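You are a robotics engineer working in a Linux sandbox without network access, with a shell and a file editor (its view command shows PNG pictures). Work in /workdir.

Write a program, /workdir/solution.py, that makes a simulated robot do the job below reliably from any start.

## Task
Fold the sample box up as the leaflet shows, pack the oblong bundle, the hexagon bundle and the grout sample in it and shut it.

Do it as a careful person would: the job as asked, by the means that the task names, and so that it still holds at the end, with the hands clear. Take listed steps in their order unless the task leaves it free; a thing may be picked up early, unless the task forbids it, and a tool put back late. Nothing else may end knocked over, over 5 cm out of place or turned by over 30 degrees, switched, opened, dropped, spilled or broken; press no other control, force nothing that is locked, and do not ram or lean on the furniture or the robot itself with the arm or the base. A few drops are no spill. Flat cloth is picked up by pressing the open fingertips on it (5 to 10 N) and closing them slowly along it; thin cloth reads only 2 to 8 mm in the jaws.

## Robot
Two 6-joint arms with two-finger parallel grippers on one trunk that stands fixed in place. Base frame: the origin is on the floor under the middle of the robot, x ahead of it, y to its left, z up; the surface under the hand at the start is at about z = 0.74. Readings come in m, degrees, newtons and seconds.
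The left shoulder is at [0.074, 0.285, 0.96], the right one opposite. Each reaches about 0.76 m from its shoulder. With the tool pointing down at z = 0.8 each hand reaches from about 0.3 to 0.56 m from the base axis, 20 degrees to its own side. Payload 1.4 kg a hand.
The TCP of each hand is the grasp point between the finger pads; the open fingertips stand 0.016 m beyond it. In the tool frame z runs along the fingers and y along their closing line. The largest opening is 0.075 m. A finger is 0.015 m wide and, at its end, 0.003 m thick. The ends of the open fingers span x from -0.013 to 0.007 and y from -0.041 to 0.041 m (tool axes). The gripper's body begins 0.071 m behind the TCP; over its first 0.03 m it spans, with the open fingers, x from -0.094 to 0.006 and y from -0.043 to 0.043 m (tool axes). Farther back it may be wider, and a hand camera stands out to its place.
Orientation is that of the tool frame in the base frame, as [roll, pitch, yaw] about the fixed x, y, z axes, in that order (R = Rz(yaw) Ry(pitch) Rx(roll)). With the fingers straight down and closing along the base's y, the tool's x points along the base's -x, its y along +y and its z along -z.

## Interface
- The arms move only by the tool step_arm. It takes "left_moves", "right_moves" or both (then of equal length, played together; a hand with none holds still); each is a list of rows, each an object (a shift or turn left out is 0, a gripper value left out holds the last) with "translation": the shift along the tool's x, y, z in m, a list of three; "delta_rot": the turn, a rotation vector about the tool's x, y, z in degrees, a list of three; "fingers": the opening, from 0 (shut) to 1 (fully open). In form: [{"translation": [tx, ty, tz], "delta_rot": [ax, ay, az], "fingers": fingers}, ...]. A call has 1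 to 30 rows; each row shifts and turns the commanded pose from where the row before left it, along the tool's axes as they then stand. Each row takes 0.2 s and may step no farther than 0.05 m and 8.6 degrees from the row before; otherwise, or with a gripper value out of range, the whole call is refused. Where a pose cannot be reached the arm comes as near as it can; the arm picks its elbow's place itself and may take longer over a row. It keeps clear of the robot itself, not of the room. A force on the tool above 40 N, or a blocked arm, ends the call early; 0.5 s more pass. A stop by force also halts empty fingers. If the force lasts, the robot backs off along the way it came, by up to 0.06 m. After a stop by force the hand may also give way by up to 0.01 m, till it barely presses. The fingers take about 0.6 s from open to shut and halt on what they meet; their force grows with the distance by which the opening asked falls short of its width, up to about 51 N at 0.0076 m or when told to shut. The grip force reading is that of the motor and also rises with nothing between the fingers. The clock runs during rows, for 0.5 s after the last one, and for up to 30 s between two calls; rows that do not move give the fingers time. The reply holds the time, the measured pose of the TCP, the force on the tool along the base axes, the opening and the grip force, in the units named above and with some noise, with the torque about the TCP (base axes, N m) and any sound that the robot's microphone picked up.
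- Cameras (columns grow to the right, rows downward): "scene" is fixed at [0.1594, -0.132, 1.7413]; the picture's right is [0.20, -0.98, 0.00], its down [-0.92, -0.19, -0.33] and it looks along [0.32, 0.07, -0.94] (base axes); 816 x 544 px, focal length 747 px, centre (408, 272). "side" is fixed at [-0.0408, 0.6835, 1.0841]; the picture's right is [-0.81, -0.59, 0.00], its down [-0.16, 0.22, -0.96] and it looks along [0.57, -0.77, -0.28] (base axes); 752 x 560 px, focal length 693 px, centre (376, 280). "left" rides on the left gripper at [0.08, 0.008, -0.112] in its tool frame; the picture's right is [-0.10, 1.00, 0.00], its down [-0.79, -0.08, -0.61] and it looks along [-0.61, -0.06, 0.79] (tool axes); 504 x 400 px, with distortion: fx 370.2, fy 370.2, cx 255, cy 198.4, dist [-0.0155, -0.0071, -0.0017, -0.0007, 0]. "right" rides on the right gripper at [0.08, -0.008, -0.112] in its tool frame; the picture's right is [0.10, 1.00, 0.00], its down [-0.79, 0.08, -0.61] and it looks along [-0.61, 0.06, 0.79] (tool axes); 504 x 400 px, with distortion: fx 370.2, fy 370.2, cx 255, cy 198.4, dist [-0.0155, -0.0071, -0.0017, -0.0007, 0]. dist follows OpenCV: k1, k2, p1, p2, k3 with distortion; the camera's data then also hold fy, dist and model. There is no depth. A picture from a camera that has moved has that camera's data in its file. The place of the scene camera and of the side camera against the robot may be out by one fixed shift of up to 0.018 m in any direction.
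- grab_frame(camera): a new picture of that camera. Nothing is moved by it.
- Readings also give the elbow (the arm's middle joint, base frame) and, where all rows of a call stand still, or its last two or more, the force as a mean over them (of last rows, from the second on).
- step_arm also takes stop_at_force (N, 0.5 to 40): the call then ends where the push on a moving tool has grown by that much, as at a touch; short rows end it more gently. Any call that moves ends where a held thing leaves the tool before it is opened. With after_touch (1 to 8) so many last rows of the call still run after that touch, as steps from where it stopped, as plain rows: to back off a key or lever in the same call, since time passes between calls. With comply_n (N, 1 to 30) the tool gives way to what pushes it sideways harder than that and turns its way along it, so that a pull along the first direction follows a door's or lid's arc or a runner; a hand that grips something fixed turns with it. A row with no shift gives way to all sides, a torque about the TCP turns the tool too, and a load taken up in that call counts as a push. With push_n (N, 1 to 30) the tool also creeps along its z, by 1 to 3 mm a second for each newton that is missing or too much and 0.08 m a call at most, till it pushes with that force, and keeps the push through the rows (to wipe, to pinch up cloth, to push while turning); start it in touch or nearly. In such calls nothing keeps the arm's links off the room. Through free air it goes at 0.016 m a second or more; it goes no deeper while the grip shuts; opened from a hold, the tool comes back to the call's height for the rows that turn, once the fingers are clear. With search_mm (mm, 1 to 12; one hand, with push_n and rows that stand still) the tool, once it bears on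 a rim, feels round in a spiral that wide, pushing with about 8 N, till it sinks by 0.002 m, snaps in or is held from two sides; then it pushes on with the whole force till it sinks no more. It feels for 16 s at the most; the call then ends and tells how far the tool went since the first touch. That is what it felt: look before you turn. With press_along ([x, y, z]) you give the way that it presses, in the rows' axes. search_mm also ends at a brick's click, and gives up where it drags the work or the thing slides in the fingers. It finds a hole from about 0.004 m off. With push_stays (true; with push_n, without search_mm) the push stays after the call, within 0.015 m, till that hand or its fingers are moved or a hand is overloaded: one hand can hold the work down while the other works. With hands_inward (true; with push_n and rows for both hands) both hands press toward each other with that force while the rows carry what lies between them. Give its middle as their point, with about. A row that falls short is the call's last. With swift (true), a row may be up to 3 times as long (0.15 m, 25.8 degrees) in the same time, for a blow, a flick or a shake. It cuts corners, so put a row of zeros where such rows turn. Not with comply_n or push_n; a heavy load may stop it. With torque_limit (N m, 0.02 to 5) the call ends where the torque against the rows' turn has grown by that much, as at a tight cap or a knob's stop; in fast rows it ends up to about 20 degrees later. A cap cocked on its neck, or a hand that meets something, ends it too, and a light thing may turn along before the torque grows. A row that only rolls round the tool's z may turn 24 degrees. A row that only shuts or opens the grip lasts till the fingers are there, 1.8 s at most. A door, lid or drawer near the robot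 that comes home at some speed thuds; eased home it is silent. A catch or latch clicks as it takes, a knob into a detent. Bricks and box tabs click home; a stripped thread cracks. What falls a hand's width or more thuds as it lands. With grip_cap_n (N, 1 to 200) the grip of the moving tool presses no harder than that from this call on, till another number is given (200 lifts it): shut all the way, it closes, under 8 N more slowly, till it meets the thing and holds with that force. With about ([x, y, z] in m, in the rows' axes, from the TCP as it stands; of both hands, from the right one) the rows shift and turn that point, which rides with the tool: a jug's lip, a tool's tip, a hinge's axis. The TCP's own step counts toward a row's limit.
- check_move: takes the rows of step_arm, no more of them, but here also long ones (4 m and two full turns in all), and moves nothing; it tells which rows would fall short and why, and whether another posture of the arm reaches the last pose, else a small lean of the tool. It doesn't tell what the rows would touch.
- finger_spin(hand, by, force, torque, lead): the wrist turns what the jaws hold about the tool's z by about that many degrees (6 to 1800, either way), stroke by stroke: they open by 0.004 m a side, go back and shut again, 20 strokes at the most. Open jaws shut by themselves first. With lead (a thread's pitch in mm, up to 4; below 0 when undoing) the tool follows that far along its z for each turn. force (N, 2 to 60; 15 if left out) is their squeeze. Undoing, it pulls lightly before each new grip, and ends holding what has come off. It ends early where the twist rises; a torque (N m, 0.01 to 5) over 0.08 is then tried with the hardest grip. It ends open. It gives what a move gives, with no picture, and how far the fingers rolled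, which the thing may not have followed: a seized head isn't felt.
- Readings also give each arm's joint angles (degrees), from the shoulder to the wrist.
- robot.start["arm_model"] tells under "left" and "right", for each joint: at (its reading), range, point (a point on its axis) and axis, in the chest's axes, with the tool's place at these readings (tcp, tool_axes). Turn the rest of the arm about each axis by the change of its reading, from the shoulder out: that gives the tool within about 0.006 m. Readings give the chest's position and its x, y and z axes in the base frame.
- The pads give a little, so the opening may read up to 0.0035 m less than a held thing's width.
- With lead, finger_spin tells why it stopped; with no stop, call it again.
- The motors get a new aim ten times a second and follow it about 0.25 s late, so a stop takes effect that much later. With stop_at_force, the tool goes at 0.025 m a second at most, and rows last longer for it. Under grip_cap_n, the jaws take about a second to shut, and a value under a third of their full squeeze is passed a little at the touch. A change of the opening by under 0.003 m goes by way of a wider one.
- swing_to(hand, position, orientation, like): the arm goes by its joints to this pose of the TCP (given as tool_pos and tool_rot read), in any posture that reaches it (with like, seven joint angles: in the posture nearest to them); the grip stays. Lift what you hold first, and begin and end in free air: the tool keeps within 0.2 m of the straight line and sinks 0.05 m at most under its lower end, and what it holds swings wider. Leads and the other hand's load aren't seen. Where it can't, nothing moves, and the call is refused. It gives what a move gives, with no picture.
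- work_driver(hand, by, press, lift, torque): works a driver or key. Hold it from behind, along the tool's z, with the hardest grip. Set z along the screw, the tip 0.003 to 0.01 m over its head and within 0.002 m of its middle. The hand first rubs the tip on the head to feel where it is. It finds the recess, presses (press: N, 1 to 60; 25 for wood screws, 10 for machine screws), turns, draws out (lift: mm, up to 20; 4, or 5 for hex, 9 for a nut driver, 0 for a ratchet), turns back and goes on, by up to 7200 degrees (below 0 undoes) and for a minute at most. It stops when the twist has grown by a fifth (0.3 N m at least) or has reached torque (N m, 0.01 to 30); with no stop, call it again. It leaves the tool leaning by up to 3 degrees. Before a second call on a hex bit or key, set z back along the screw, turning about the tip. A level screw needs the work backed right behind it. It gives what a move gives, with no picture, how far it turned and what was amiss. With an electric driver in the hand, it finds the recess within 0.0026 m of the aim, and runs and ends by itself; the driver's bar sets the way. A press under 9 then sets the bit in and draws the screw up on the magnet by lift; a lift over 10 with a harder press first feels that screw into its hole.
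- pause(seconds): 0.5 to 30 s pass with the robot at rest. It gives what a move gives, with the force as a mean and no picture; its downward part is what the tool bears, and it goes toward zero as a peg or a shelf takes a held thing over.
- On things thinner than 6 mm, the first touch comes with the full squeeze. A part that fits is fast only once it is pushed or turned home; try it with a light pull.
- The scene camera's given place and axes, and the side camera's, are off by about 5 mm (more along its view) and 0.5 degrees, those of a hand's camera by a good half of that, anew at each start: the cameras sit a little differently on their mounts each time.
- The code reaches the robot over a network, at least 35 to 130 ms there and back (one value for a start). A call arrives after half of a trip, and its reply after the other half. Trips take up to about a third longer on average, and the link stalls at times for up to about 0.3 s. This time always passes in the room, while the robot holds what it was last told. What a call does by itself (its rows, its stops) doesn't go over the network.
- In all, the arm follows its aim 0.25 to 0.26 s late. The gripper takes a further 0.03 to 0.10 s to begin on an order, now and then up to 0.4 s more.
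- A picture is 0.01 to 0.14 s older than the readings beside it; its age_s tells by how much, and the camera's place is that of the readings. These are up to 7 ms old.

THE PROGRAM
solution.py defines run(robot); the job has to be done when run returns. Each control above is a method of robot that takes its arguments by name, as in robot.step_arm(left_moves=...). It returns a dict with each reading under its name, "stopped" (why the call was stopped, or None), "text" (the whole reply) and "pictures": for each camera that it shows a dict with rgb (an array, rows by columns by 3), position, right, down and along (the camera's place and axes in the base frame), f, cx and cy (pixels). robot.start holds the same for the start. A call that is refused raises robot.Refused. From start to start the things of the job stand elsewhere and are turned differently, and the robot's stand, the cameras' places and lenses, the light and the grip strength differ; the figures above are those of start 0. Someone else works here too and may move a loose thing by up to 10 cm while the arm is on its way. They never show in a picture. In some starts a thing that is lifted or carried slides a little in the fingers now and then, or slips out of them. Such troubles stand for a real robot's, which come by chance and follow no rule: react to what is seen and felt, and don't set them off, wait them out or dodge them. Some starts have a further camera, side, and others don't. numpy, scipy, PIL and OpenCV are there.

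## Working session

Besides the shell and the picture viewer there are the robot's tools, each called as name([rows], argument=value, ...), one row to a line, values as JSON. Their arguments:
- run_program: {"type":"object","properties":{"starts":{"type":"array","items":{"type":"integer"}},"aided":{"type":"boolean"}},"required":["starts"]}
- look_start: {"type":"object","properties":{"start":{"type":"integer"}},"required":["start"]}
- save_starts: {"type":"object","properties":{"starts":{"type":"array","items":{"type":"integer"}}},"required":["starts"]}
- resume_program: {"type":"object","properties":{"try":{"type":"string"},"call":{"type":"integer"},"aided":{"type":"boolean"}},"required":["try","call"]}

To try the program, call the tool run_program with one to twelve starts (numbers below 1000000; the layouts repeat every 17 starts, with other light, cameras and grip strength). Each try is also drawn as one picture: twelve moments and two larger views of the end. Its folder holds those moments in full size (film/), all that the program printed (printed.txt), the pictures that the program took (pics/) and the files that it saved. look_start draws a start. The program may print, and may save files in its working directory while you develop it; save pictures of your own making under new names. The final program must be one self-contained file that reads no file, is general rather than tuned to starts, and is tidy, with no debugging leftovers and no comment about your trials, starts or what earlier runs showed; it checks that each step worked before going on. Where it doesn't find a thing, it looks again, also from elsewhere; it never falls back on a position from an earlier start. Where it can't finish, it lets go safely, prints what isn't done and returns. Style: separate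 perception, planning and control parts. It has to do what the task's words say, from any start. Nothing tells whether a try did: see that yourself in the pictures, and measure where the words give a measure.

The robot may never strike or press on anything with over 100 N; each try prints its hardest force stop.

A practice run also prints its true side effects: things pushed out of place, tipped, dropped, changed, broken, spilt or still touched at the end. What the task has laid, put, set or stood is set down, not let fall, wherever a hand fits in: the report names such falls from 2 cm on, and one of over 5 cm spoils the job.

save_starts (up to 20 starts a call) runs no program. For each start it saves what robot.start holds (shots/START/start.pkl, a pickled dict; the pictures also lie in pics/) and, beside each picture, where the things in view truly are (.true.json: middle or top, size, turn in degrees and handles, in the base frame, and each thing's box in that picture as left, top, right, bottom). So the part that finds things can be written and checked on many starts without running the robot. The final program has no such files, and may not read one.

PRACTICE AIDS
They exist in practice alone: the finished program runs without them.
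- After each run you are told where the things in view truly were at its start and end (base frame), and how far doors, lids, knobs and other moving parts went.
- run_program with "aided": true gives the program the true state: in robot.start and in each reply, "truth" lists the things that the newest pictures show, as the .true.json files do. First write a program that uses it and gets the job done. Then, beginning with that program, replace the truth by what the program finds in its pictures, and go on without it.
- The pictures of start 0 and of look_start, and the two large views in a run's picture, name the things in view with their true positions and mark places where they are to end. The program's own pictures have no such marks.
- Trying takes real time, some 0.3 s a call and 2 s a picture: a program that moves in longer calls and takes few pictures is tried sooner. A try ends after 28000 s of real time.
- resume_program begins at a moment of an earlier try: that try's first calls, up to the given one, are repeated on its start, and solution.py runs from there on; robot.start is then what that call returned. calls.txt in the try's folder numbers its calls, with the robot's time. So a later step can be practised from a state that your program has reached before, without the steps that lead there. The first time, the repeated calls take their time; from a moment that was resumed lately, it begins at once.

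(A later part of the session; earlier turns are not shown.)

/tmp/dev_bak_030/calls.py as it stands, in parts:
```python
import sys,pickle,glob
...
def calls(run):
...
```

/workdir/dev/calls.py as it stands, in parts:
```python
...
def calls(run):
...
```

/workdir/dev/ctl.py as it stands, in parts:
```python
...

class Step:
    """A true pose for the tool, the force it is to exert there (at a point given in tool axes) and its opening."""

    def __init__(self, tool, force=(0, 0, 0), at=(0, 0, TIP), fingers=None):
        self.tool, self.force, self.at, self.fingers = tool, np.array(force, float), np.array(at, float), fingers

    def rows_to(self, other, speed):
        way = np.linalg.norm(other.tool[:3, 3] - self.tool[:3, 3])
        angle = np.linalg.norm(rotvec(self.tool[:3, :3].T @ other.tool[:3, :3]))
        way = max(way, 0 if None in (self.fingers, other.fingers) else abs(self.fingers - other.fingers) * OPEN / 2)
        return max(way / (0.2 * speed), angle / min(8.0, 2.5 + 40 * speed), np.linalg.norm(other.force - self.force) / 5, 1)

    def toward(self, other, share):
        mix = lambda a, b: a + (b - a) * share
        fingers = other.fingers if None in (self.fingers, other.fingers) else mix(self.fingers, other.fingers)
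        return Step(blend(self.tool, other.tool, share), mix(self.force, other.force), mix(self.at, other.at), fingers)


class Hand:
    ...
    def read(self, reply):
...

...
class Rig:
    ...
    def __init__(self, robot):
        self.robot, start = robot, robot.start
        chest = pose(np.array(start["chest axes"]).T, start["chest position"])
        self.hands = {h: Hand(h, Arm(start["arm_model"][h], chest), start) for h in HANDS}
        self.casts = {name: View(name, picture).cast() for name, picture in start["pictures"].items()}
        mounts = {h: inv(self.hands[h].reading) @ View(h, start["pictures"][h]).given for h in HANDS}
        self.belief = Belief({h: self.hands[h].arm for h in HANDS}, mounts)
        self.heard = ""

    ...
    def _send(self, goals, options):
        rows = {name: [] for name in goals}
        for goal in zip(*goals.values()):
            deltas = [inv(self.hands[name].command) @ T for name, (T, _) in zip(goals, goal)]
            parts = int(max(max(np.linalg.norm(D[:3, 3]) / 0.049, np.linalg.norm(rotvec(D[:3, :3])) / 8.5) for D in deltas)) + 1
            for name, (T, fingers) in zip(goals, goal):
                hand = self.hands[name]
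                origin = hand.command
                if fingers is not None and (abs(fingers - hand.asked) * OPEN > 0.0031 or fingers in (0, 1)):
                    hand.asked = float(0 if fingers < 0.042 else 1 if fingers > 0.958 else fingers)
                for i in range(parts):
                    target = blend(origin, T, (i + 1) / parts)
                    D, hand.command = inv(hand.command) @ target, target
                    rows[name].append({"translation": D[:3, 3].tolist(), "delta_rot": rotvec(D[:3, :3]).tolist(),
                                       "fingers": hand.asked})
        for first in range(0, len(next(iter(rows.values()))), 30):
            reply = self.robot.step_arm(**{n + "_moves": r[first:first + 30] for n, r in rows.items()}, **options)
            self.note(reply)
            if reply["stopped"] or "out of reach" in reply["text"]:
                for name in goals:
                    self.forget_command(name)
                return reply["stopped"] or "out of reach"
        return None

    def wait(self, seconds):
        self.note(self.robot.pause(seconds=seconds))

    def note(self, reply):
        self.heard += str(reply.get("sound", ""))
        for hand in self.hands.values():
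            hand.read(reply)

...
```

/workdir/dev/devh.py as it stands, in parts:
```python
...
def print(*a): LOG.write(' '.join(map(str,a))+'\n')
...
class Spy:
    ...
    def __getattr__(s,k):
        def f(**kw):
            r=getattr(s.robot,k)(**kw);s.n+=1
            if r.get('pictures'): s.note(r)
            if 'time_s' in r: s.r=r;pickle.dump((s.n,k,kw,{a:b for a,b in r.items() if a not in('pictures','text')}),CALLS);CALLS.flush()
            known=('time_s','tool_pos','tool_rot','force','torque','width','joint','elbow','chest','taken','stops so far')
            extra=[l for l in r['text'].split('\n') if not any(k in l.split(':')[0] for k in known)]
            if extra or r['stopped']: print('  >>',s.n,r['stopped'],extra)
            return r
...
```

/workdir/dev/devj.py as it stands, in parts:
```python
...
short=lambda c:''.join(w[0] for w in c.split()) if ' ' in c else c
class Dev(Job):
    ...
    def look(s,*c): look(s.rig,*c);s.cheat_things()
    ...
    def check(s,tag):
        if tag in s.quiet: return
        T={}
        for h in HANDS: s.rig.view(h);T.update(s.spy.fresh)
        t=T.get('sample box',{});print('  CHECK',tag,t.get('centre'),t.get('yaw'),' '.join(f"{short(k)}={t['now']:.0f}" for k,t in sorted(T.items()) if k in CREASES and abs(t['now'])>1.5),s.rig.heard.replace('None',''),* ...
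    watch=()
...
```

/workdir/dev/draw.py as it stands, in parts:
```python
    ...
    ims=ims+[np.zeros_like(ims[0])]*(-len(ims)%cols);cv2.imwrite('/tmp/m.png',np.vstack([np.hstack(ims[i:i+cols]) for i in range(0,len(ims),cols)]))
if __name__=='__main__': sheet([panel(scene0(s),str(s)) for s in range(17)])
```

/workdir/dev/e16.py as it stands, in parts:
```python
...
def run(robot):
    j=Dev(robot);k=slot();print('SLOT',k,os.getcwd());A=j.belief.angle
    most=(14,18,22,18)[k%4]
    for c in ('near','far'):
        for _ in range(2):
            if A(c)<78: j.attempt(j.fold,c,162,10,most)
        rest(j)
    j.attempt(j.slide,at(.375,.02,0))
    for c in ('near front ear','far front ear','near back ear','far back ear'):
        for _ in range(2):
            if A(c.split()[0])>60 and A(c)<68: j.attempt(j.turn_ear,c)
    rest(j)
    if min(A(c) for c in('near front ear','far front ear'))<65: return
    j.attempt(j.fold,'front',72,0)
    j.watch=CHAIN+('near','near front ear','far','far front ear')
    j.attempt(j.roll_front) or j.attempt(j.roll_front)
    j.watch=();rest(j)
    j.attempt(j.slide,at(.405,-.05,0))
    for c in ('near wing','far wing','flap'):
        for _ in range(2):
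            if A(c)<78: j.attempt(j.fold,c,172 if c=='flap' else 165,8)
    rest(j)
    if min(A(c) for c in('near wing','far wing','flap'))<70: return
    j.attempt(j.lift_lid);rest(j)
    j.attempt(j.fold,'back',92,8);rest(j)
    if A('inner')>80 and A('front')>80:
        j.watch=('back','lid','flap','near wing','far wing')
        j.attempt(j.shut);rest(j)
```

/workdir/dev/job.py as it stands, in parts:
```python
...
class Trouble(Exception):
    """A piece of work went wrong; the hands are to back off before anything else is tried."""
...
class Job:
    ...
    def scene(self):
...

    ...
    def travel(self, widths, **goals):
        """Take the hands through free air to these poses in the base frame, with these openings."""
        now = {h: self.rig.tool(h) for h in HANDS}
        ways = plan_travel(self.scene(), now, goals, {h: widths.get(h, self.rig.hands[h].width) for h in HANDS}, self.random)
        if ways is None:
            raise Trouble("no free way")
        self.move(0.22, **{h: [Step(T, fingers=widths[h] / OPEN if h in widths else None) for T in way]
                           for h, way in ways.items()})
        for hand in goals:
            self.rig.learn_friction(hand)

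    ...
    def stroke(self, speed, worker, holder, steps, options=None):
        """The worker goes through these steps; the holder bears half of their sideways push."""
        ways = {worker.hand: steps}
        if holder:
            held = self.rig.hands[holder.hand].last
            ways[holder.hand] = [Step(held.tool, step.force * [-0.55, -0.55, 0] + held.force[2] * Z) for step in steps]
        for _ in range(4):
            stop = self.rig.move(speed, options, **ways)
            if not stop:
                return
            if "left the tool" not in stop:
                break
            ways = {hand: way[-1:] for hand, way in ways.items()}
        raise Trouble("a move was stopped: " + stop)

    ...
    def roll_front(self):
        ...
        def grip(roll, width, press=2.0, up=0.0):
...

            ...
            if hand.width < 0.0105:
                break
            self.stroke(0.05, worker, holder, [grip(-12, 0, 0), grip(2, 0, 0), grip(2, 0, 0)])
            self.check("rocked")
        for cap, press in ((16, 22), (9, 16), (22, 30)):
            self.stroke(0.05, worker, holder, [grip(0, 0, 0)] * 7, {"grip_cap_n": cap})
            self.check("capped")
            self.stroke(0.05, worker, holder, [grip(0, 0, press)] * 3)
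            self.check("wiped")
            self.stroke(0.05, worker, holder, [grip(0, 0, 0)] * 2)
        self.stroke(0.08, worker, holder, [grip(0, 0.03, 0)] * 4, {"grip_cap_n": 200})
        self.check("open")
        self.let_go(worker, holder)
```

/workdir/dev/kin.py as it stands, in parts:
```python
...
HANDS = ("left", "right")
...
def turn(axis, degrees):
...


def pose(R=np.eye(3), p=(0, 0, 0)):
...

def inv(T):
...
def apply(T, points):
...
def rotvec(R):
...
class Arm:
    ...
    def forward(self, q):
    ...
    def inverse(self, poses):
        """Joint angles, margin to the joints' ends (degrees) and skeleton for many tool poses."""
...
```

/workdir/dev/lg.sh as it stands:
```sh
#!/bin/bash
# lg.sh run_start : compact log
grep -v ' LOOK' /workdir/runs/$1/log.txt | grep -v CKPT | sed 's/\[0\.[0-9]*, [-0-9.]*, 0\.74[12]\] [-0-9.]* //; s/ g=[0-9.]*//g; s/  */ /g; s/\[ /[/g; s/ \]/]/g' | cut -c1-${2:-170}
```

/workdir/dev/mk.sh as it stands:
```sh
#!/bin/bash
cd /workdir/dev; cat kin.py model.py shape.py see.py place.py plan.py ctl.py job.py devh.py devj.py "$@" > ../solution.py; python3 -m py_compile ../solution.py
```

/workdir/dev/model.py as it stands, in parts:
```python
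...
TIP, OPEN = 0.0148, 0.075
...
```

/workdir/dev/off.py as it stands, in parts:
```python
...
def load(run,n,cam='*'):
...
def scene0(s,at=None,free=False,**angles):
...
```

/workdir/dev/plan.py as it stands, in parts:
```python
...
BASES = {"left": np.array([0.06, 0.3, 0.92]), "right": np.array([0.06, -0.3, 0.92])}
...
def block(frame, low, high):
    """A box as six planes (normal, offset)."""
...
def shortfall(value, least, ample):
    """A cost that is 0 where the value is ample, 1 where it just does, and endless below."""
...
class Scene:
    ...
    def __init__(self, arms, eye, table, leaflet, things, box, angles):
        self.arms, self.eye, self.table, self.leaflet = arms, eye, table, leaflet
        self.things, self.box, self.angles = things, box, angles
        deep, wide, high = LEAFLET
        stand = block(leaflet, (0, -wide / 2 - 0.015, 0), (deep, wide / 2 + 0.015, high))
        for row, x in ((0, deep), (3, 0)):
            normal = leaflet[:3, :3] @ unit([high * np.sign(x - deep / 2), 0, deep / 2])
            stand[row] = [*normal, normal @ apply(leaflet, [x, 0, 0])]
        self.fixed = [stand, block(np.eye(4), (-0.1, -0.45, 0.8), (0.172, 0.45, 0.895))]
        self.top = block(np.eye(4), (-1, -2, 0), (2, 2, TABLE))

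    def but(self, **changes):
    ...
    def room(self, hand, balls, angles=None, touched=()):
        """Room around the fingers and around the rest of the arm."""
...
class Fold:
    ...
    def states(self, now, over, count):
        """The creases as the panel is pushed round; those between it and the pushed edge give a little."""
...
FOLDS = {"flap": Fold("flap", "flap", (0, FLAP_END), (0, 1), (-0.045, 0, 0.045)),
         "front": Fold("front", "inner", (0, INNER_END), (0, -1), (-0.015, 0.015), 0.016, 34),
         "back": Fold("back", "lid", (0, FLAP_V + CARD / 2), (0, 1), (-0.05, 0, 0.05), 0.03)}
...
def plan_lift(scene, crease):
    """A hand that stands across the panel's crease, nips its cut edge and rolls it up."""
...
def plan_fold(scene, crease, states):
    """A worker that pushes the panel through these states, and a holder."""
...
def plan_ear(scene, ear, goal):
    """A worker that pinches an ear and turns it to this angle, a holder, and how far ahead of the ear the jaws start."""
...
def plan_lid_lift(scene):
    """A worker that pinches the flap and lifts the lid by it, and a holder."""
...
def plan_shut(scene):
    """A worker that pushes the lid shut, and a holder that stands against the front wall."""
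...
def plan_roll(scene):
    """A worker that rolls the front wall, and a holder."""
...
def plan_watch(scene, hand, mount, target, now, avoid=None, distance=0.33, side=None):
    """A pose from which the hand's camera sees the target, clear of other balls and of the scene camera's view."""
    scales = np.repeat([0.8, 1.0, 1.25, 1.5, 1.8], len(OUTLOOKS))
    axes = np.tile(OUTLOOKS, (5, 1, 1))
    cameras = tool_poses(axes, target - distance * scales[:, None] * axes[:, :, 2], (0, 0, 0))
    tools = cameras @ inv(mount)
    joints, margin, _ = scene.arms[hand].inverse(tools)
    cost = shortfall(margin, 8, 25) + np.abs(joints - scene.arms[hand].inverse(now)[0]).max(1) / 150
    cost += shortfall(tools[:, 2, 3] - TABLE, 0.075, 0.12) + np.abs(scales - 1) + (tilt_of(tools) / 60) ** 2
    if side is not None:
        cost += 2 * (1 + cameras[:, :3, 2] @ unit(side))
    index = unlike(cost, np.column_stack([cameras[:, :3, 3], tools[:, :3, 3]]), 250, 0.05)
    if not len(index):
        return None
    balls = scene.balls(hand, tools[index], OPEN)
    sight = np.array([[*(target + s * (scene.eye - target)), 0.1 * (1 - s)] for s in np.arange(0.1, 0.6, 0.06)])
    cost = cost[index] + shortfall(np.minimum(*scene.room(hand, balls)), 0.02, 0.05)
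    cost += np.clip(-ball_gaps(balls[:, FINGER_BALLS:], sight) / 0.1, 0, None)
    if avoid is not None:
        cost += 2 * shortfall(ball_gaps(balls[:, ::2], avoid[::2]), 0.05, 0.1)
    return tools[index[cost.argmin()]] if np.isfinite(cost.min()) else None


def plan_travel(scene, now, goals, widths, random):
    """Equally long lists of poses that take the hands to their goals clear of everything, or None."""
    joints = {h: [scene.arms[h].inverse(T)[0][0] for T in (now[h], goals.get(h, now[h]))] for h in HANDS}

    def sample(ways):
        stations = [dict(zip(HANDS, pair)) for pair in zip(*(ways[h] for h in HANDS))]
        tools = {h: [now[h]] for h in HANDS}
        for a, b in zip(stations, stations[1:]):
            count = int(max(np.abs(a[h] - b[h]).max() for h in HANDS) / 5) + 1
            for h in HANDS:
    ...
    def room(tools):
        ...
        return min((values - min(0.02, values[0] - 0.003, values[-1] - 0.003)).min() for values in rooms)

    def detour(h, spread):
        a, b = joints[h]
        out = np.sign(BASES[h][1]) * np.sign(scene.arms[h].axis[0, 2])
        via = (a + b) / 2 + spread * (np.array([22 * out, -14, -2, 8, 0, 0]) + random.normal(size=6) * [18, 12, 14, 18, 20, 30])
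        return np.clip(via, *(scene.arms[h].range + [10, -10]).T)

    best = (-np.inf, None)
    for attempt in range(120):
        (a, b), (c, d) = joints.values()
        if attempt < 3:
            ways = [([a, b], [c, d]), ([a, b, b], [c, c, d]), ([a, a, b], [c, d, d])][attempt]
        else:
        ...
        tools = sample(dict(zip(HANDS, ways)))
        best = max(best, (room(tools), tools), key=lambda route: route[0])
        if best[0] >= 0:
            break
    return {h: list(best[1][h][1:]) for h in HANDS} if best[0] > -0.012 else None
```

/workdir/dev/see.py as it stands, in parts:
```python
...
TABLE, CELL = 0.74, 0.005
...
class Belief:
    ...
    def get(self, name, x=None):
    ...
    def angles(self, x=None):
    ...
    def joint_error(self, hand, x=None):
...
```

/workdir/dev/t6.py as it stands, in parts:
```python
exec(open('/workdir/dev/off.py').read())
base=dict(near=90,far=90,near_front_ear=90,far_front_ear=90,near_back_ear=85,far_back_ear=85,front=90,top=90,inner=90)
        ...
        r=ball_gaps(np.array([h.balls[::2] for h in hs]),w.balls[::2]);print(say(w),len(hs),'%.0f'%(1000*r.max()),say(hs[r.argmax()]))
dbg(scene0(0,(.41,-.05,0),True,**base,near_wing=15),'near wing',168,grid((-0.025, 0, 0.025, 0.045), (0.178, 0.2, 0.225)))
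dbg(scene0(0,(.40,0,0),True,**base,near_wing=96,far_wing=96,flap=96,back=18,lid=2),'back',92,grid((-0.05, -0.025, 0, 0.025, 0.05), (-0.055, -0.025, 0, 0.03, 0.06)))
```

```bash
cd /workdir/dev; cp -r /workdir/dev /tmp/dev_bak_031; python3 - <<'E'
import re
def sub(f,a,b,n=1):
    s=open(f).read();assert a in s,(f,a);open(f,'w').write(s.replace(a,b,n))
sub('ctl.py','''        self.heard += str(reply.get("sound", ""))
''','''        self.clicks += sum(line.count("click") for line in reply["text"].splitlines() if line.startswith("heard"))
''')
sub('ctl.py','self.heard = ""','self.clicks = 0')
sub('ctl.py','''    def wait(self, seconds):''','''    def objects_to(self, ways):
        """Whether the robot would cut these ways short to keep clear of itself."""
        rows = {}
        for name, way in ways.items():
            hand, picks = self.hands[name], np.unique(np.linspace(0, len(way) - 1, 28).astype(int))
            joints = hand.arm.inverse(np.array(way)[picks])[0] - self.belief.joint_error(name)
            poses = [hand.command] + [hand.arm.forward(q) for q in joints]
            rows[name + "_moves"] = [as_row(inv(A) @ B, hand.asked) for A, B in zip(poses, poses[1:])]
        try:
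            return "fall short" in self.robot.check_move(**rows)["text"]
        except self.robot.Refused:
            return True

    def wait(self, seconds):''')
sub('ctl.py','''rows[name].append({"translation": D[:3, 3].tolist(), "delta_rot": rotvec(D[:3, :3]).tolist(),
                                       "fingers": hand.asked})''','rows[name].append(as_row(D, hand.asked))')
sub('ctl.py','''class Step:''','''def as_row(change, fingers):
    return {"translation": change[:3, 3].tolist(), "delta_rot": rotvec(change[:3, :3]).tolist(), "fingers": fingers}


class Step:''')
sub('job.py','''        ways = plan_travel(self.scene(), now, goals, {h: widths.get(h, self.rig.hands[h].width) for h in HANDS}, self.random)
        if ways is None:
            raise Trouble("no free way")
''','''        opened = {h: max(widths.get(h, 0), self.rig.hands[h].width) for h in HANDS}
        ways = next((ways for ways in plan_travel(self.scene(), now, goals, opened, self.random) if not self.rig.objects_to(ways)), None)
        if ways is None:
            raise Trouble("no free way")
''')
sub('plan.py','''    """Equally long lists of poses that take the hands to their goals clear of everything, or None."""''',
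'''    """Some routes, each of equally long lists of poses, that take the hands to their goals clear of everything."""''')
sub('plan.py','''    best = (-np.inf, None)
    for attempt in range(120):''','''    tight, given = [], 0
    for attempt in range(120):''')
sub('plan.py','''        best = max(best, (room(tools), tools), key=lambda route: route[0])
        if best[0] >= 0:
            break
    return {h: list(best[1][h][1:]) for h in HANDS} if best[0] > -0.012 else None''','''        spare, route = room(tools), {h: list(tools[h][1:]) for h in HANDS}
        if spare >= 0:
            yield route
            given += 1
            if given == 6:
                return
        elif spare > -0.012:
            tight.append((spare, route))
    yield from (route for _, route in sorted(tight, key=lambda pair: -pair[0])[:4])''')
sub('plan.py','''self.fixed = [stand, block(np.eye(4), (-0.1, -0.45, 0.8), (0.172, 0.45, 0.895))]''',
'''self.fixed = [stand, block(np.eye(4), (-0.1, -0.45, 0.8), (0.172, 0.45, 0.895)),
                      block(np.eye(4), (-0.1, -0.2, 0.8), (0.12, 0.2, 2))]''')
sub('plan.py','''    if side is not None:
        cost += 2''','''    cost += shortfall(tools[:, 0, 3], 0.22, 0.28) + shortfall(tools[:, 1, 3] * np.sign(BASES[hand][1]), -0.02, 0.1)
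    if side is not None:
        cost += 2''')
sub('job.py','''            if "left the tool" not in stop:
                break''','''            if "left the tool" not in stop and "force on the tool" not in stop:
                break''')
sub('job.py','''            self.check("wiped")
            self.stroke(0.05, worker, holder, [grip(0, 0, 0)] * 2)
''','''            self.check("wiped")
            self.stroke(0.05, worker, holder, [grip(0, 0, 0)] * 2)
            if self.rig.clicks >= 2:
                break
''')
sub('devj.py',"s.rig.heard.replace('None','')","s.rig.clicks")
sub('devh.py',"if extra or r['stopped']: print('  >>',s.n,r['stopped'],extra)","if k=='check_move' and 'fall short' not in r['text']: extra=[]\n            if extra or r.get('stopped'): print('  >>',s.n,extra)")
E
cat > e17.py <<'E'
def at(x,y,yaw): return pose(turn(Z,yaw),[x,y,TABLE])
def rest(j,tag=''): print('REST',tag,j.spy.n,j.spy.r['time_s'],{short(k):round(v) for k,v in j.belief.angles().items() if abs(v)>2});j.look('scene')
def run(robot):
    j=Dev(robot);k=int(os.getcwd().split('start')[-1])//17;A=j.belief.angle
    for c in ('near','far'):
        for _ in range(3):
            if A(c)<83.5: j.attempt(j.fold,c,162,10,18)
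        rest(j)
    j.attempt(j.slide,at(.375,.02,0))
    for c in ('near front ear','far front ear','near back ear','far back ear'):
        for _ in range(2):
            if A(c.split()[0])>60 and A(c)<68: j.attempt(j.turn_ear,c)
    rest(j)
    if min(A(c) for c in('near front ear','far front ear'))<65: return
    for _ in range(2):
        if A('front')<25: j.attempt(j.fold,'front',72,0)
    rest(j)
    for _ in range(2):
        if A('front')+A('top')+A('inner')<250: j.attempt(j.roll_front)
    rest(j)
    for c,p in (('far wing',(.35,-.04,8)),('near wing',(.405,-.05,0)),('flap',None)):
        if p: j.attempt(j.slide,at(*p))
        for _ in range(2):
            if A(c)<86: j.attempt(j.fold,c,172 if c=='flap' else (160,168)[k%2],8)
        rest(j)
    if min(A(c) for c in('near wing','far wing','flap'))<70: return
    j.attempt(j.slide,at(.40,-.05,0))
    j.attempt(j.lift_lid);rest(j)
    j.attempt(j.fold,'back',92,8);rest(j)
    if A('inner')>80 and A('front')>80:
        j.watch=('back','lid','flap','near wing','far wing')
        for _ in range(2):
            if A('lid')<80 or A('back')<80: j.attempt(j.shut);rest(j)
E
./mk.sh e17.py; python3 - <<'E'
import pickle
out=pickle.load(open('/workdir/runs/017_start9/probe.pkl','rb'));print({t[:80] for h,W,t in out if 'fall short' not in t})
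E
cat > map1.py <<'E'
exec(open('/workdir/dev/off.py').read())
import itertools,time
UP=dict(near=87,far=87);EARS={**UP,**{f'{a}_{b}_ear':85 for a in('near','far') for b in('front','back')}}
ROLLED={**EARS,'front':90,'top':81,'inner':98};WINGS={**ROLLED,'near_wing':98,'far_wing':98};FLAP={**WINGS,'flap':103}
def fold(c,over):
    def f(sc):
        l=plan_lift(sc,c) if sc.angles[c]<5 else None
        if sc.angles[c]<5 and l is None: return (np.inf,np.inf)
        return (l.cost if l else 0,plan_fold(sc,c,FOLDS[c].states({**sc.angles,c:max(14,sc.angles[c])},over,5))[0])
    return f
STEPS={'near':({'far':87},fold('near',162)),'far':({'near':87},fold('far',162)),
 **{f'{a} {b} ear':({**UP,f'{a}_{b}_ear':-10},(lambda e:lambda sc:(0,plan_ear(sc,e,150)[0]))(f'{a} {b} ear')) for a in('near','far') for b in('front','back')},
 'front':(EARS,fold('front',72)),'roll':({**EARS,'front':38,'top':9,'inner':10},lambda sc:(0,plan_roll(sc)[0])),
 'near wing':(ROLLED,fold('near wing',162)),'far wing':(ROLLED,fold('far wing',162)),'flap':(WINGS,fold('flap',172)),
 'lid':(FLAP,lambda sc:(0,plan_lid_lift(sc)[0])),'back':({**FLAP,'back':16,'lid':2},fold('back',92)),'shut':({**FLAP,'back':48,'lid':5},lambda sc:(0,plan_shut(sc)[0]))}
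if __name__=='__main__':
    out={};base=scene0(0,free=True)
    for name,(ang,f) in STEPS.items():
        for x,y,w in itertools.product((.31,.35,.39,.43),(-.16,-.08,0,.08),(-20,0,20,45)):
            sc=base.but(box=pose(turn(Z,w),[x,y,TABLE]),angles={**base.angles,**{k.replace('_',' '):v for k,v in ang.items()}})
            try: out[name,x,y,w]=f(sc)
            except Exception as e: print(name,x,y,w,repr(e));out[name,x,y,w]=(np.inf,np.inf)
        pickle.dump(out,open('/tmp/map1.pkl','wb'))
E
OMP_NUM_THREADS=1 OPENBLAS_NUM_THREADS=1 nohup nice -n 19 python3 map1.py > /tmp/map1.log 2>&1 &
```

```text
{'every row is in reach'}
```

run_program(starts=[0,17,34,51], aided=true)

```text
start 0: the program ran to its end; ended at 233 s after 168 calls; force stops 0; side effects: none; picture: runs/032_start0/film.png
truly, at the start (base frame, m): sample box middle [0.415, -0.011, 0.741], turned 27.0 degrees; oblong bundle middle [0.444, -0.365, 0.75], turned -12.0 degrees; sample box inside top [0.415, -0.009, 0.743], turned 27.0 degrees; hexagon bundle middle [0.358, -0.232, 0.75], turned 76.0 degrees; grout sample middle [0.57, -0.247, 0.755], turned -47.0 degrees; sample box left back ear middle [0.263, 0.033, 0.741], turned to 0.0 degrees (shut 90.0, open 0.0); sample box back wall middle [0.368, 0.085, 0.741], turned to -0.0 degrees (shut 90.0, open 0.0); sample box left lid wing middle [0.225, 0.132, 0.741], turned to 0.0 degrees (shut 90.0, open 0.0); sample box left side middle [0.311, -0.063, 0.741], turned to 0.0 degrees (shut 90.0, open 0.0); sample box lid middle [0.322, 0.177, 0.741], turned to -0.0 degrees (shut 90.0, open 0.0); sample box left front ear middle [0.359, -0.159, 0.741], turned to -0.0 degrees (shut 90.0, open 0.0); sample box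 right back ear middle [0.472, 0.137, 0.741], turned to 0.0 degrees (shut 90.0, open 0.0); sample box lid flap middle [0.278, 0.264, 0.741], turned to 0.0 degrees (shut 90.0, open 0.0); sample box right lid wing middle [0.416, 0.227, 0.741], turned to 0.0 degrees (shut 90.0, open 0.0); sample box front wall middle [0.463, -0.107, 0.741], turned to -0.0 degrees (shut 90.0, open 0.0); sample box right side middle [0.52, 0.042, 0.741], turned to 0.0 degrees (shut 90.0, open 0.0)
truly, at the end (base frame, m): sample box middle [0.425, -0.003, 0.741], turned 34.0 degrees; oblong bundle middle [0.444, -0.365, 0.75], turned -12.0 degrees; sample box inside top [0.424, -0.002, 0.743], turned 34.0 degrees; hexagon bundle middle [0.358, -0.232, 0.75], turned 76.0 degrees; grout sample middle [0.57, -0.247, 0.755], turned -47.0 degrees; sample box left side middle [0.337, -0.062, 0.763], turned to 56.6 degrees (shut 90.0, open 0.0); sample box left front ear middle [0.397, -0.151, 0.763], turned to 1.4 degrees (shut 90.0, open 0.0); sample box right side middle [0.522, 0.062, 0.742], turned to 0.1 degrees (shut 90.0, open 0.0); sample box back wall middle [0.366, 0.086, 0.742], turned to 0.0 degrees (shut 90.0, open 0.0); sample box front wall middle [0.484, -0.093, 0.742], turned to 0.0 degrees (shut 90.0, open 0.0); sample box left back ear middle [0.278, 0.027, 0.763], turned to -0.0 degrees (shut 90.0, open 0.0); sample box right back ear middle [0.463, 0.15, 0.742], turned to 0.2 degrees (shut 90.0, open 0.0); sample box wall top middle [0.5, -0.117, 0.742], turned to -0.0 degrees (shut 90.0, open 0.0); sample box inner wall middle [0.516, -0.14, 0.742], turned to -0.0 degrees (shut 90.0, open 0.0); sample box right front ear middle [0.582, -0.028, 0.742], turned to 0.0 degrees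 (shut 90.0, open 0.0); sample box lid middle [0.309, 0.171, 0.742], turned to -0.0 degrees (shut 90.0, open 0.0)
truly, parts that move: sample box left back ear turns from 90 (shut) to 0 (open) degrees: 0 at the start, 0 to 0 on the way, -0 at the end; sample box back wall turns from 90 (shut) to 0 (open) degrees: -0 at the start, -0 to 0.1 on the way, 0 at the end; sample box left lid wing turns from 90 (shut) to 0 (open) degrees: 0 at the start, 0 to 0 on the way, 0 at the end; sample box left side turns from 90 (shut) to 0 (open) degrees: 0 at the start, 0 to 100.6 on the way, 56.6 at the end; sample box lid turns from 90 (shut) to 0 (open) degrees: -0 at the start, -0.2 to -0 on the way, -0 at the end; sample box left front ear turns from 90 (shut) to 0 (open) degrees: -0 at the start, -0 to 3.6 on the way, 1.4 at the end; sample box right back ear turns from 90 (shut) to 0 (open) degrees: 0 at the start, 0 to 0.2 on the way, 0.2 at the end; sample box lid flap turns from 90 (shut) to 0 (open) degrees: 0 at the start, 0 to 0 on the way, 0 at the end

start 17: the program ran to its end; ended at 288 s after 187 calls; force stops 0; side effects: none; picture: runs/032_start17/film.png
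truly, at the start (base frame, m): sample box middle [0.415, -0.011, 0.741], turned 27.0 degrees; oblong bundle middle [0.444, -0.365, 0.75], turned -12.0 degrees; sample box inside top [0.415, -0.009, 0.743], turned 27.0 degrees; hexagon bundle middle [0.358, -0.232, 0.75], turned 76.0 degrees; grout sample middle [0.57, -0.247, 0.755], turned -47.0 degrees; sample box left back ear middle [0.263, 0.033, 0.741], turned to 0.0 degrees (shut 90.0, open 0.0); sample box left front ear middle [0.359, -0.159, 0.741], turned to -0.0 degrees (shut 90.0, open 0.0); sample box left lid wing middle [0.225, 0.132, 0.741], turned to 0.0 degrees (shut 90.0, open 0.0); sample box back wall middle [0.368, 0.085, 0.741], turned to -0.0 degrees (shut 90.0, open 0.0); sample box left side middle [0.311, -0.063, 0.741], turned to 0.0 degrees (shut 90.0, open 0.0); sample box lid middle [0.322, 0.177, 0.741], turned to -0.0 degrees (shut 90.0, open 0.0); sample box inner wall middle [0.489, -0.158, 0.741], turned to -0.0 degrees (shut 90.0, open 0.0); sample box lid flap middle [0.278, 0.264, 0.741], turned to 0.0 degrees (shut 90.0, open 0.0); sample box wall top middle [0.476, -0.132, 0.741], turned to -0.0 degrees (shut 90.0, open 0.0); sample box right back ear middle [0.472, 0.137, 0.741], turned to 0.0 degrees (shut 90.0, open 0.0); sample box right lid wing middle [0.416, 0.227, 0.741], turned to 0.0 degrees (shut 90.0, open 0.0)
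truly, at the end (base frame, m): sample box middle [0.422, -0.006, 0.742], turned 31.0 degrees; oblong bundle middle [0.444, -0.365, 0.75], turned -12.0 degrees; sample box inside top [0.422, -0.005, 0.743], turned 31.0 degrees; hexagon bundle middle [0.358, -0.232, 0.75], turned 76.0 degrees; grout sample middle [0.57, -0.247, 0.755], turned -47.0 degrees; sample box left front ear middle [0.412, -0.13, 0.767], turned to 39.8 degrees (shut 90.0, open 0.0); sample box front wall middle [0.478, -0.098, 0.742], turned to 0.1 degrees (shut 90.0, open 0.0); sample box left side middle [0.344, -0.054, 0.767], turned to 89.0 degrees (shut 90.0, open 0.0); sample box wall top middle [0.493, -0.123, 0.742], turned to -0.0 degrees (shut 90.0, open 0.0); sample box right back ear middle [0.467, 0.146, 0.742], turned to 0.4 degrees (shut 90.0, open 0.0); sample box back wall middle [0.367, 0.085, 0.742], turned to -0.0 degrees (shut 90.0, open 0.0); sample box inner wall middle [0.508, -0.147, 0.742], turned to -0.0 degrees (shut 90.0, open 0.0); sample box right lid wing middle [0.403, 0.231, 0.742], turned to 0.1 degrees (shut 90.0, open 0.0); sample box lid middle [0.313, 0.172, 0.741], turned to 0.0 degrees (shut 90.0, open 0.0); sample box right side middle [0.522, 0.055, 0.742], turned to 0.1 degrees (shut 90.0, open 0.0); sample box left back ear middle [0.281, 0.031, 0.767], turned to -18.6 degrees (shut 90.0, open 0.0)
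truly, parts that move: sample box left back ear turns from 90 (shut) to 0 (open) degrees: 0 at the start, -37.6 to 0 on the way, -18.6 at the end; sample box left front ear turns from 90 (shut) to 0 (open) degrees: -0 at the start, -35.1 to 74.5 on the way, 39.8 at the end; sample box left lid wing turns from 90 (shut) to 0 (open) degrees: 0 at the start, 0 to 0 on the way, 0 at the end; sample box back wall turns from 90 (shut) to 0 (open) degrees: -0 at the start, -0 to 0.1 on the way, -0 at the end; sample box left side turns from 90 (shut) to 0 (open) degrees: 0 at the start, 0 to 149 on the way, 89 at the end; sample box lid turns from 90 (shut) to 0 (open) degrees: -0 at the start, -0.1 to 0.1 on the way, 0 at the end; sample box inner wall turns from 90 (shut) to 0 (open) degrees: -0 at the start, -0 to -0 on the way, -0 at the end; sample box lid flap turns from 90 (shut) to 0 (open) degrees: 0 at the start, 0 to 0 on the way, 0 at the end

start 34: the program ran to its end; ended at 336 s after 223 calls; force stops 0; side effects: none; picture: runs/032_start34/film.png
truly, at the start (base frame, m): sample box middle [0.415, -0.011, 0.741], turned 27.0 degrees; oblong bundle middle [0.444, -0.365, 0.75], turned -12.0 degrees; sample box inside top [0.415, -0.009, 0.743], turned 27.0 degrees; hexagon bundle middle [0.358, -0.232, 0.75], turned 76.0 degrees; grout sample middle [0.57, -0.247, 0.755], turned -47.0 degrees; sample box left back ear middle [0.263, 0.033, 0.741], turned to 0.0 degrees (shut 90.0, open 0.0); sample box left side middle [0.311, -0.063, 0.741], turned to 0.0 degrees (shut 90.0, open 0.0); sample box back wall middle [0.368, 0.085, 0.741], turned to -0.0 degrees (shut 90.0, open 0.0); sample box left lid wing middle [0.225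, 0.132, 0.741], turned to 0.0 degrees (shut 90.0, open 0.0); sample box lid middle [0.322, 0.177, 0.741], turned to -0.0 degrees (shut 90.0, open 0.0); sample box left front ear middle [0.359, -0.159, 0.741], turned to -0.0 degrees (shut 90.0, open 0.0); sample box front wall middle [0.463, -0.107, 0.741], turned to -0.0 degrees (shut 90.0, open 0.0); sample box right back ear middle [0.472, 0.137, 0.741], turned to 0.0 degrees (shut 90.0, open 0.0); sample box right side middle [0.52, 0.042, 0.741], turned to 0.0 degrees (shut 90.0, open 0.0); sample box wall top middle [0.476, -0.132, 0.741], turned to -0.0 degrees (shut 90.0, open 0.0); sample box lid flap middle [0.278, 0.264, 0.741], turned to 0.0 degrees (shut 90.0, open 0.0)
truly, at the end (base frame, m): sample box middle [0.424, -0.004, 0.742], turned 33.0 degrees; oblong bundle middle [0.444, -0.365, 0.75], turned -12.0 degrees; sample box inside top [0.423, -0.003, 0.743], turned 33.0 degrees; hexagon bundle middle [0.358, -0.232, 0.75], turned 76.0 degrees; grout sample middle [0.57, -0.247, 0.755], turned -47.0 degrees; sample box left front ear middle [0.418, -0.129, 0.768], turned to 39.8 degrees (shut 90.0, open 0.0); sample box back wall middle [0.366, 0.085, 0.742], turned to -0.0 degrees (shut 90.0, open 0.0); sample box front wall middle [0.483, -0.094, 0.742], turned to 0.0 degrees (shut 90.0, open 0.0); sample box left side middle [0.347, -0.055, 0.767], turned to 87.0 degrees (shut 90.0, open 0.0); sample box right back ear middle [0.464, 0.149, 0.742], turned to 0.3 degrees (shut 90.0, open 0.0); sample box wall top middle [0.499, -0.118, 0.742], turned to -0.0 degrees (shut 90.0, open 0.0); sample box inner wall middle [0.515, -0.142, 0.742], turned to -0.0 degrees (shut 90.0, open 0.0); sample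 box lid middle [0.31, 0.171, 0.741], turned to 0.0 degrees (shut 90.0, open 0.0); sample box right lid wing middle [0.397, 0.232, 0.742], turned to 0.1 degrees (shut 90.0, open 0.0); sample box left back ear middle [0.281, 0.027, 0.766], turned to -20.6 degrees (shut 90.0, open 0.0); sample box right side middle [0.522, 0.06, 0.742], turned to 0.1 degrees (shut 90.0, open 0.0)
truly, parts that move: sample box left back ear turns from 90 (shut) to 0 (open) degrees: 0 at the start, -40 to 0 on the way, -20.6 at the end; sample box left side turns from 90 (shut) to 0 (open) degrees: 0 at the start, 0 to 149.5 on the way, 87 at the end; sample box back wall turns from 90 (shut) to 0 (open) degrees: -0 at the start, -0 to 0.3 on the way, -0 at the end; sample box left lid wing turns from 90 (shut) to 0 (open) degrees: 0 at the start, 0 to 0 on the way, 0 at the end; sample box lid turns from 90 (shut) to 0 (open) degrees: -0 at the start, -0 to 0.1 on the way, 0 at the end; sample box left front ear turns from 90 (shut) to 0 (open) degrees: -0 at the start, -34.4 to 74.1 on the way, 39.8 at the end; sample box front wall turns from 90 (shut) to 0 (open) degrees: -0 at the start, -0 to 0.2 on the way, 0 at the end; sample box right back ear turns from 90 (shut) to 0 (open) degrees: 0 at the start, 0 to 0.3 on the way, 0.3 at the end

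start 51: the program ran to its end; ended at 218 s after 149 calls; force stops 1, the hardest at 40 N; side effects: none; picture: runs/032_start51/film.png
truly, at the start (base frame, m): sample box middle [0.415, -0.011, 0.741], turned 27.0 degrees; oblong bundle middle [0.444, -0.365, 0.75], turned -12.0 degrees; sample box inside top [0.415, -0.009, 0.743], turned 27.0 degrees; hexagon bundle middle [0.358, -0.232, 0.75], turned 76.0 degrees; grout sample middle [0.57, -0.247, 0.755], turned -47.0 degrees; sample box left back ear middle [0.263, 0.033, 0.741], turned to 0.0 degrees (shut 90.0, open 0.0); sample box back wall middle [0.368, 0.085, 0.741], turned to -0.0 degrees (shut 90.0, open 0.0); sample box left lid wing middle [0.225, 0.132, 0.741], turned to 0.0 degrees (shut 90.0, open 0.0); sample box left side middle [0.311, -0.063, 0.741], turned to 0.0 degrees (shut 90.0, open 0.0); sample box lid middle [0.322, 0.177, 0.741], turned to -0.0 degrees (shut 90.0, open 0.0); sample box left front ear middle [0.359, -0.159, 0.741], turned to -0.0 degrees (shut 90.0, open 0.0); sample box inner wall middle [0.489, -0.158, 0.741], turned to -0.0 degrees (shut 90.0, open 0.0); sample box right back ear middle [0.472, 0.137, 0.741], turned to 0.0 degrees (shut 90.0, open 0.0); sample box wall top middle [0.476, -0.132, 0.741], turned to -0.0 degrees (shut 90.0, open 0.0); sample box lid flap middle [0.278, 0.264, 0.741], turned to 0.0 degrees (shut 90.0, open 0.0); sample box front wall middle [0.463, -0.107, 0.741], turned to -0.0 degrees (shut 90.0, open 0.0)
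truly, at the end (base frame, m): sample box middle [0.426, -0.002, 0.741], turned 33.0 degrees; oblong bundle middle [0.444, -0.365, 0.75], turned -12.0 degrees; sample box inside top [0.425, -0.001, 0.743], turned 33.0 degrees; hexagon bundle middle [0.358, -0.232, 0.75], turned 76.0 degrees; grout sample middle [0.57, -0.247, 0.755], turned -47.0 degrees; sample box left front ear middle [0.396, -0.151, 0.762], turned to 1.3 degrees (shut 90.0, open 0.0); sample box left side middle [0.336, -0.061, 0.761], turned to 50.9 degrees (shut 90.0, open 0.0); sample box back wall middle [0.367, 0.087, 0.742], turned to 0.0 degrees (shut 90.0, open 0.0); sample box right side middle [0.523, 0.062, 0.742], turned to 0.1 degrees (shut 90.0, open 0.0); sample box right back ear middle [0.465, 0.151, 0.742], turned to 0.1 degrees (shut 90.0, open 0.0); sample box left back ear middle [0.277, 0.028, 0.761], turned to 0.0 degrees (shut 90.0, open 0.0); sample box front wall middle [0.485, -0.092, 0.742], turned to 0.0 degrees (shut 90.0, open 0.0); sample box wall top middle [0.501, -0.116, 0.742], turned to -0.0 degrees (shut 90.0, open 0.0); sample box right front ear middle [0.583, -0.027, 0.742], turned to -0.0 degrees (shut 90.0, open 0.0); sample box lid middle [0.31, 0.172, 0.742], turned to -0.0 degrees (shut 90.0, open 0.0); sample box inner wall middle [0.516, -0.139, 0.742], turned to -0.0 degrees (shut 90.0, open 0.0)
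truly, parts that move: sample box left back ear turns from 90 (shut) to 0 (open) degrees: 0 at the start, 0 to 0 on the way, 0 at the end; sample box back wall turns from 90 (shut) to 0 (open) degrees: -0 at the start, -0 to 0.2 on the way, 0 at the end; sample box left lid wing turns from 90 (shut) to 0 (open) degrees: 0 at the start, 0 to 0 on the way, 0 at the end; sample box left side turns from 90 (shut) to 0 (open) degrees: 0 at the start, 0 to 88.1 on the way, 50.9 at the end; sample box lid turns from 90 (shut) to 0 (open) degrees: -0 at the start, -0.2 to -0 on the way, -0 at the end; sample box left front ear turns from 90 (shut) to 0 (open) degrees: -0 at the start, -0 to 3.8 on the way, 1.3 at the end; sample box inner wall turns from 90 (shut) to 0 (open) degrees: -0 at the start, -0 to -0 on the way, -0 at the end; sample box right back ear turns from 90 (shut) to 0 (open) degrees: 0 at the start, 0 to 0.1 on the way, 0.1 at the end
```

```bash
cd /workdir/dev; for s in 0 17 51; do echo == $s; ./lg.sh 032_start$s 190 | head -24; done
```

```text
== 0
PLAN lift near 0.00 r c=0.77 at=[-72. -55. 3.] tilt=14 az=-102 x=91 | -
PLAN near 2.62 r c=0.78 at=-55.0 tilt=24 az=-135 x=95 | l c=0.94 at=[25. 30. 3.] tilt=12 az=30 x=-150
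 CHECK over near=59 0 l: w=0.0 miss=[1.2 -7.1 9.3] Fz=10.1 r: w=0.0 miss=[-6.7 4.1 -2.6] Fz=-2.6
 CHECK over near=88 0 l: w=0.0 miss=[-1.5 -8.6 9.5] Fz=10.6 r: w=0.0 miss=[9.5 4.8 6.5] Fz=2.4
PLAN near 1.75 r c=0.51 at=-55.0 tilt=24 az=-135 x=95 | l c=1.00 at=[25. 0. 3.] tilt=24 az=30 x=-150
 CHECK over near=99 0 l: w=0.0 miss=[1.6 -7.6 11.6] Fz=10.6 r: w=0.0 miss=[9.4 3.3 5.9] Fz=5.6
PLAN near 1.68 r c=0.54 at=-55.0 tilt=24 az=-135 x=95 | l c=0.89 at=[25. 0. 3.] tilt=24 az=30 x=-150
 CHECK over near=89 nfe=3 0 l: w=0.0 miss=[3.4 -7.5 9.] Fz=10.9 r: w=0.0 miss=[9.9 2.5 8.] Fz=-0.4
REST 149 199.4 {'near': 57}
PLAN lift far 0.00 - | -
TROUBLE no way to lift the far
PLAN lift far 0.00 - | -
TROUBLE no way to lift the far
PLAN lift far 0.00 - | -
TROUBLE no way to lift the far
REST 162 221.8 {'near': 57}
PLAN slide 0.00 - | -
TROUBLE no way to slide the box
REST 167 229.5 {'near': 57}
== 17
PLAN lift near 0.00 r c=0.69 at=[-72. -55. 3.] tilt=14 az=-102 x=91 | -
PLAN lift near 0.00 r c=0.99 at=[-72. -55. 3.] tilt=14 az=-102 x=91 | -
PLAN near 2.96 r c=1.11 at=-55.0 tilt=24 az=-158 x=112 | l c=0.86 at=[25. 30. 3.] tilt=12 az=30 x=-150
 CHECK over near=54 0 l: w=0.0 miss=[2.5 -6.3 9.1] Fz=11.0 r: w=0.0 miss=[1.2 1.1 -0.2] Fz=-0.7
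 CHECK over near=94 nfe=3 0 l: w=0.0 miss=[-2. -7.8 9.4] Fz=9.8 r: w=0.0 miss=[9. 3.4 7.1] Fz=-0.5
PLAN near 2.07 r c=0.59 at=-55.0 tilt=24 az=-135 x=95 | l c=0.62 at=[25. 30. 3.] tilt=24 az=30 x=-150
 CHECK over near=147 nbe=-28 nfe=-28 0 l: w=0.0 miss=[1.6 -7.3 11.2] Fz=9.7 r: w=0.0 miss=[6.4 3.2 -1.3] Fz=20.4
REST 116 174.6 {'near': 89, 'nfe': -18, 'nbe': -19}
PLAN lift far 0.00 - | -
TROUBLE no way to lift the far
PLAN lift far 0.00 - | -
TROUBLE no way to lift the far
PLAN lift far 0.00 - | -
TROUBLE no way to lift the far
REST 129 197.3 {'near': 89, 'nfe': -18, 'nbe': -19}
PLAN slide 0.00 - | -
TROUBLE no way to slide the box
PLAN near front ear 75 lead 0 0.95 r c=0.58 at=[-121. -108. 0.] tilt=1 az=-180 x=72 | l c=0.28 at=[50. 55. 3.] tilt=12 az=30 x=-150
 CHECK pinched near=87 nbe=-19 nfe=-17 0 l: w=0.0 miss=[1.2 -4.2 8.7] Fz=10.0 r: w=2.4 miss=[-0.2 -0.4 1.4] Fz=-0.4
 CHECK turned near=86 nbe=-19 nfe=74 0 l: w=0.0 miss=[0.5 -3.7 8.9] Fz=9.5 r: w=2.4 miss=[-2. -1.9 -0.6] Fz=0.4
 CHECK back near=90 nbe=-19 nfe=40 0 l: w=0.0 miss=[0.7 -4.1 8.9] Fz=10.4 r: w=2.4 miss=[-2.2 0.7 -0.6] Fz=1.2
PLAN near front ear 75 lead 0 1.09 r c=0.74 at=[-121. -108. 0.] tilt=1 az=-180 x=130 | l c=0.16 at=[50. 110. 3.] tilt=12 az=-0 x=-149
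 CHECK pinched near=87 nbe=-19 nfe=40 0 l: w=0.0 miss=[-1.4 -5.9 8.7] Fz=8.0 r: w=2.3 miss=[-1.1 -1.4 0.9] Fz=0.5
 CHECK turned near=86 nbe=-19 nfe=74 0 l: w=0.0 miss=[-1.5 -5.7 8.8] Fz=9.0 r: w=2.4 miss=[-2.6 -2.6 -0.7] Fz=-0.2
== 51
PLAN lift near 0.00 r c=0.63 at=[-72. -55. 3.] tilt=14 az=-102 x=91 | -
 >> 5 ['stopped in row 4 (right hand): the force on the tool passed its limit at 40 N (the readings are from after the stop); the commanded pose is now the measured one']
TROUBLE a move was stopped: stopped in row 4 (right hand): the force on the tool passed its limit at 40 N (the readings are from after the stop); the commanded pose is now the measured one
PLAN lift near 0.00 r c=0.73 at=[-72. -55. 3.] tilt=14 az=-102 x=91 | -
PLAN lift near 0.00 r c=0.79 at=[-72. -55. 3.] tilt=14 az=-102 x=91 | -
PLAN near 2.62 r c=0.81 at=-55.0 tilt=24 az=-158 x=93 | l c=0.95 at=[25. 30. 3.] tilt=12 az=30 x=-150
 CHECK over near=48 0 l: w=0.0 miss=[-1.1 -7.1 9.2] Fz=10.8 r: w=0.0 miss=[-0.3 2.5 -0.4] Fz=-1.7
 CHECK over near=82 0 l: w=0.0 miss=[-4.7 -8.7 9.4] Fz=10.4 r: w=0.0 miss=[9. 2.2 6.2] Fz=1.0
PLAN near 1.95 r c=0.50 at=-55.0 tilt=24 az=-135 x=95 | l c=0.59 at=[25. 30. 3.] tilt=24 az=30 x=-150
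 CHECK over near=88 nfe=2 0 l: w=0.0 miss=[-1. -8.5 11.1] Fz=11.1 r: w=0.0 miss=[8.9 5.7 6.2] Fz=4.1
REST 130 185.2 {'near': 51}
PLAN lift far 0.00 - | -
TROUBLE no way to lift the far
PLAN lift far 0.00 - | -
TROUBLE no way to lift the far
PLAN lift far 0.00 - | -
TROUBLE no way to lift the far
REST 143 206.5 {'near': 51}
PLAN slide 0.00 - | -
TROUBLE no way to slide the box
REST 148 214.0 {'near': 51}
```

```bash
cd /workdir/dev; pkill -f map1.py; python3 - <<'E'
exec(open('/workdir/dev/calls.py').read().split("if __name__")[0])
C=calls('032_start0');B=inv(pose(turn(Z,27),[.415,-.011,.74]))
for n in range(34,62):
    if n not in C: continue
    k,kw,r=C[n];o=[]
    for h in('right','left'):
        T=B@pose(Rot.from_euler('xyz',r[h+'_tool_rot'],degrees=True).as_matrix(),r[h+'_tool_pos']);o+=[np.round(1000*apply(T,[0,0,TIP])),B[:3,:3]@r[h+'_force']]
    print(n,k,*o)
E
grep LOOK ../runs/032_start0/log.txt | sed -n 4,12p
```

```text
35 step_arm [-148.  -59.    2.] [-0.2  0.2  2.3] [22. 27.  5.] [-0.8  0.1 10.6]
36 step_arm [-152.  -59.   23.] [ 1.7  0.1 -1.2] [22. 27.  5.] [ 0.6 -0.1 11.5]
37 step_arm [-153.  -59.    9.] [0.1 1.2 1.7] [22. 27.  5.] [ 0.1 -0.9 10.6]
38 step_arm [-132.  -62.   12.] [-2.1  0.3  0.7] [21. 27.  6.] [ 1.1 -2.9  8.5]
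39 step_arm [-127.  -62.   20.] [-0.2 -0.6 -2.6] [21. 26.  5.] [ 1.4 -1.8 10.4]
40 step_arm [-127.  -62.   23.] [-3.1 -0.1 -1.8] [21. 27.  5.] [ 0.9 -2.2 10.1]
41 step_arm [-120.  -62.   29.] [-3.5  0.2 -2.2] [21. 27.  5.] [ 1.5 -2.5 10.7]
42 step_arm [-114.  -63.   33.] [-3.4 -1.3 -1. ] [21. 27.  5.] [ 2.  -1.6 10.4]
43 step_arm [-111.  -64.   35.] [-4.5 -0.1 -0.3] [21. 27.  5.] [ 0.5 -1.  10.1]
44 step_arm [-103.  -63.   38.] [-6.9 -0.5  4.4] [21. 27.  5.] [-0.6  0.8 11.2]
45 step_arm [-96. -64.  32.] [-5.6  0.6  2.6] [21. 27.  5.] [-0.  -0.9 10.6]
46 step_arm [-90. -65.  23.] [-5.   0.8  1.6] [21. 27.  5.] [ 0.3 -1.3 10.1]
47 step_arm [-89. -65.  23.] [-6.2  0.   3.2] [21. 27.  5.] [ 1.9 -1.3 10.9]
48 step_arm [-89. -65.  23.] [-6.4 -0.7  2.8] [21. 27.  5.] [ 3.5 -2.  11.2]
49 step_arm [-89. -65.  23.] [-7.9 -0.7  2.2] [21. 27.  5.] [ 3.1 -1.1 11.4]
50 step_arm [-88. -66.  23.] [-7.6  0.1  1.6] [21. 27.  5.] [ 2.6 -0.2 10.7]
51 step_arm [-86. -66.  23.] [-8.  -0.3  3.6] [21. 27.  5.] [ 2.4 -0.6 10.9]
52 step_arm [-80. -67.  21.] [-6.  -2.3  3.4] [23. 28.  5.] [ 3.1 -0.  11. ]
53 step_arm [-81. -66.  14.] [-6.2 -1.   3.5] [23. 28.  5.] [ 3.3 -1.5 10.8]
54 step_arm [-81. -66.  14.] [-7.7 -1.6  3.1] [23. 28.  5.] [ 3.8 -0.5 11.4]
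55 step_arm [-81. -66.  14.] [-7.4 -1.3  3.4] [23. 28.  5.] [ 3.3 -0.7 11.4]
56 step_arm [-81. -66.  14.] [-7.8 -1.4  3.9] [23. 28.  5.] [ 3.6 -0.9 10.7]
57 step_arm [-81. -66.  14.] [-8.8 -2.   4. ] [23. 28.  5.] [ 3.5  0.9 10.5]
58 step_arm [-81. -66.  14.] [-7.7 -1.2  3.3] [23. 28.  5.] [ 2.  -1.  10.1]
59 step_arm [-81. -66.  14.] [-9.3 -0.2  3.8] [24. 28.  5.] [ 3.1  0.2 11.1]
60 step_arm [-80. -66.  14.] [-8.5 -1.1  2.1] [24. 28.  5.] [ 2.6  0.7 11.2]
61 step_arm [-80. -66.  14.] [-7.6 -2.   2.3] [24. 28.  5.] [ 1.3  0.5 10.6]
13 LOOK right ok [416.3  -9.8  27. ] ([0.413, -0.011], 26.0, 0) near=17/17
14 LOOK left ok [415.7  -8.4  26.8] ([0.413, -0.011], 26.0, 0) near=17/17
17 LOOK right ok [418.5  -7.7  27. ] ([0.413, -0.011], 26.0, 0) near=17/17
18 LOOK left ok [417.1  -7.2  27.2] ([0.413, -0.011], 26.0, 0) near=17/17
71 LOOK right NO [417.1  -7.2  27.2] ([0.422, -0.006], 32.0, 0) near=50/50
72 LOOK left ok [415.1  -3.8  30.6] ([0.422, -0.006], 32.0, 0) near=50/50
75 LOOK right ok [415.3  -3.1  30.7] ([0.422, -0.006], 32.0, 0) near=50/50
76 LOOK left ok [415.6  -3.2  30.8] ([0.422, -0.006], 32.0, 0) near=50/50
110 LOOK right ok [415.9  -0.8  31.3] ([0.424, -0.004], 33.0, 0) near=57/57
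```

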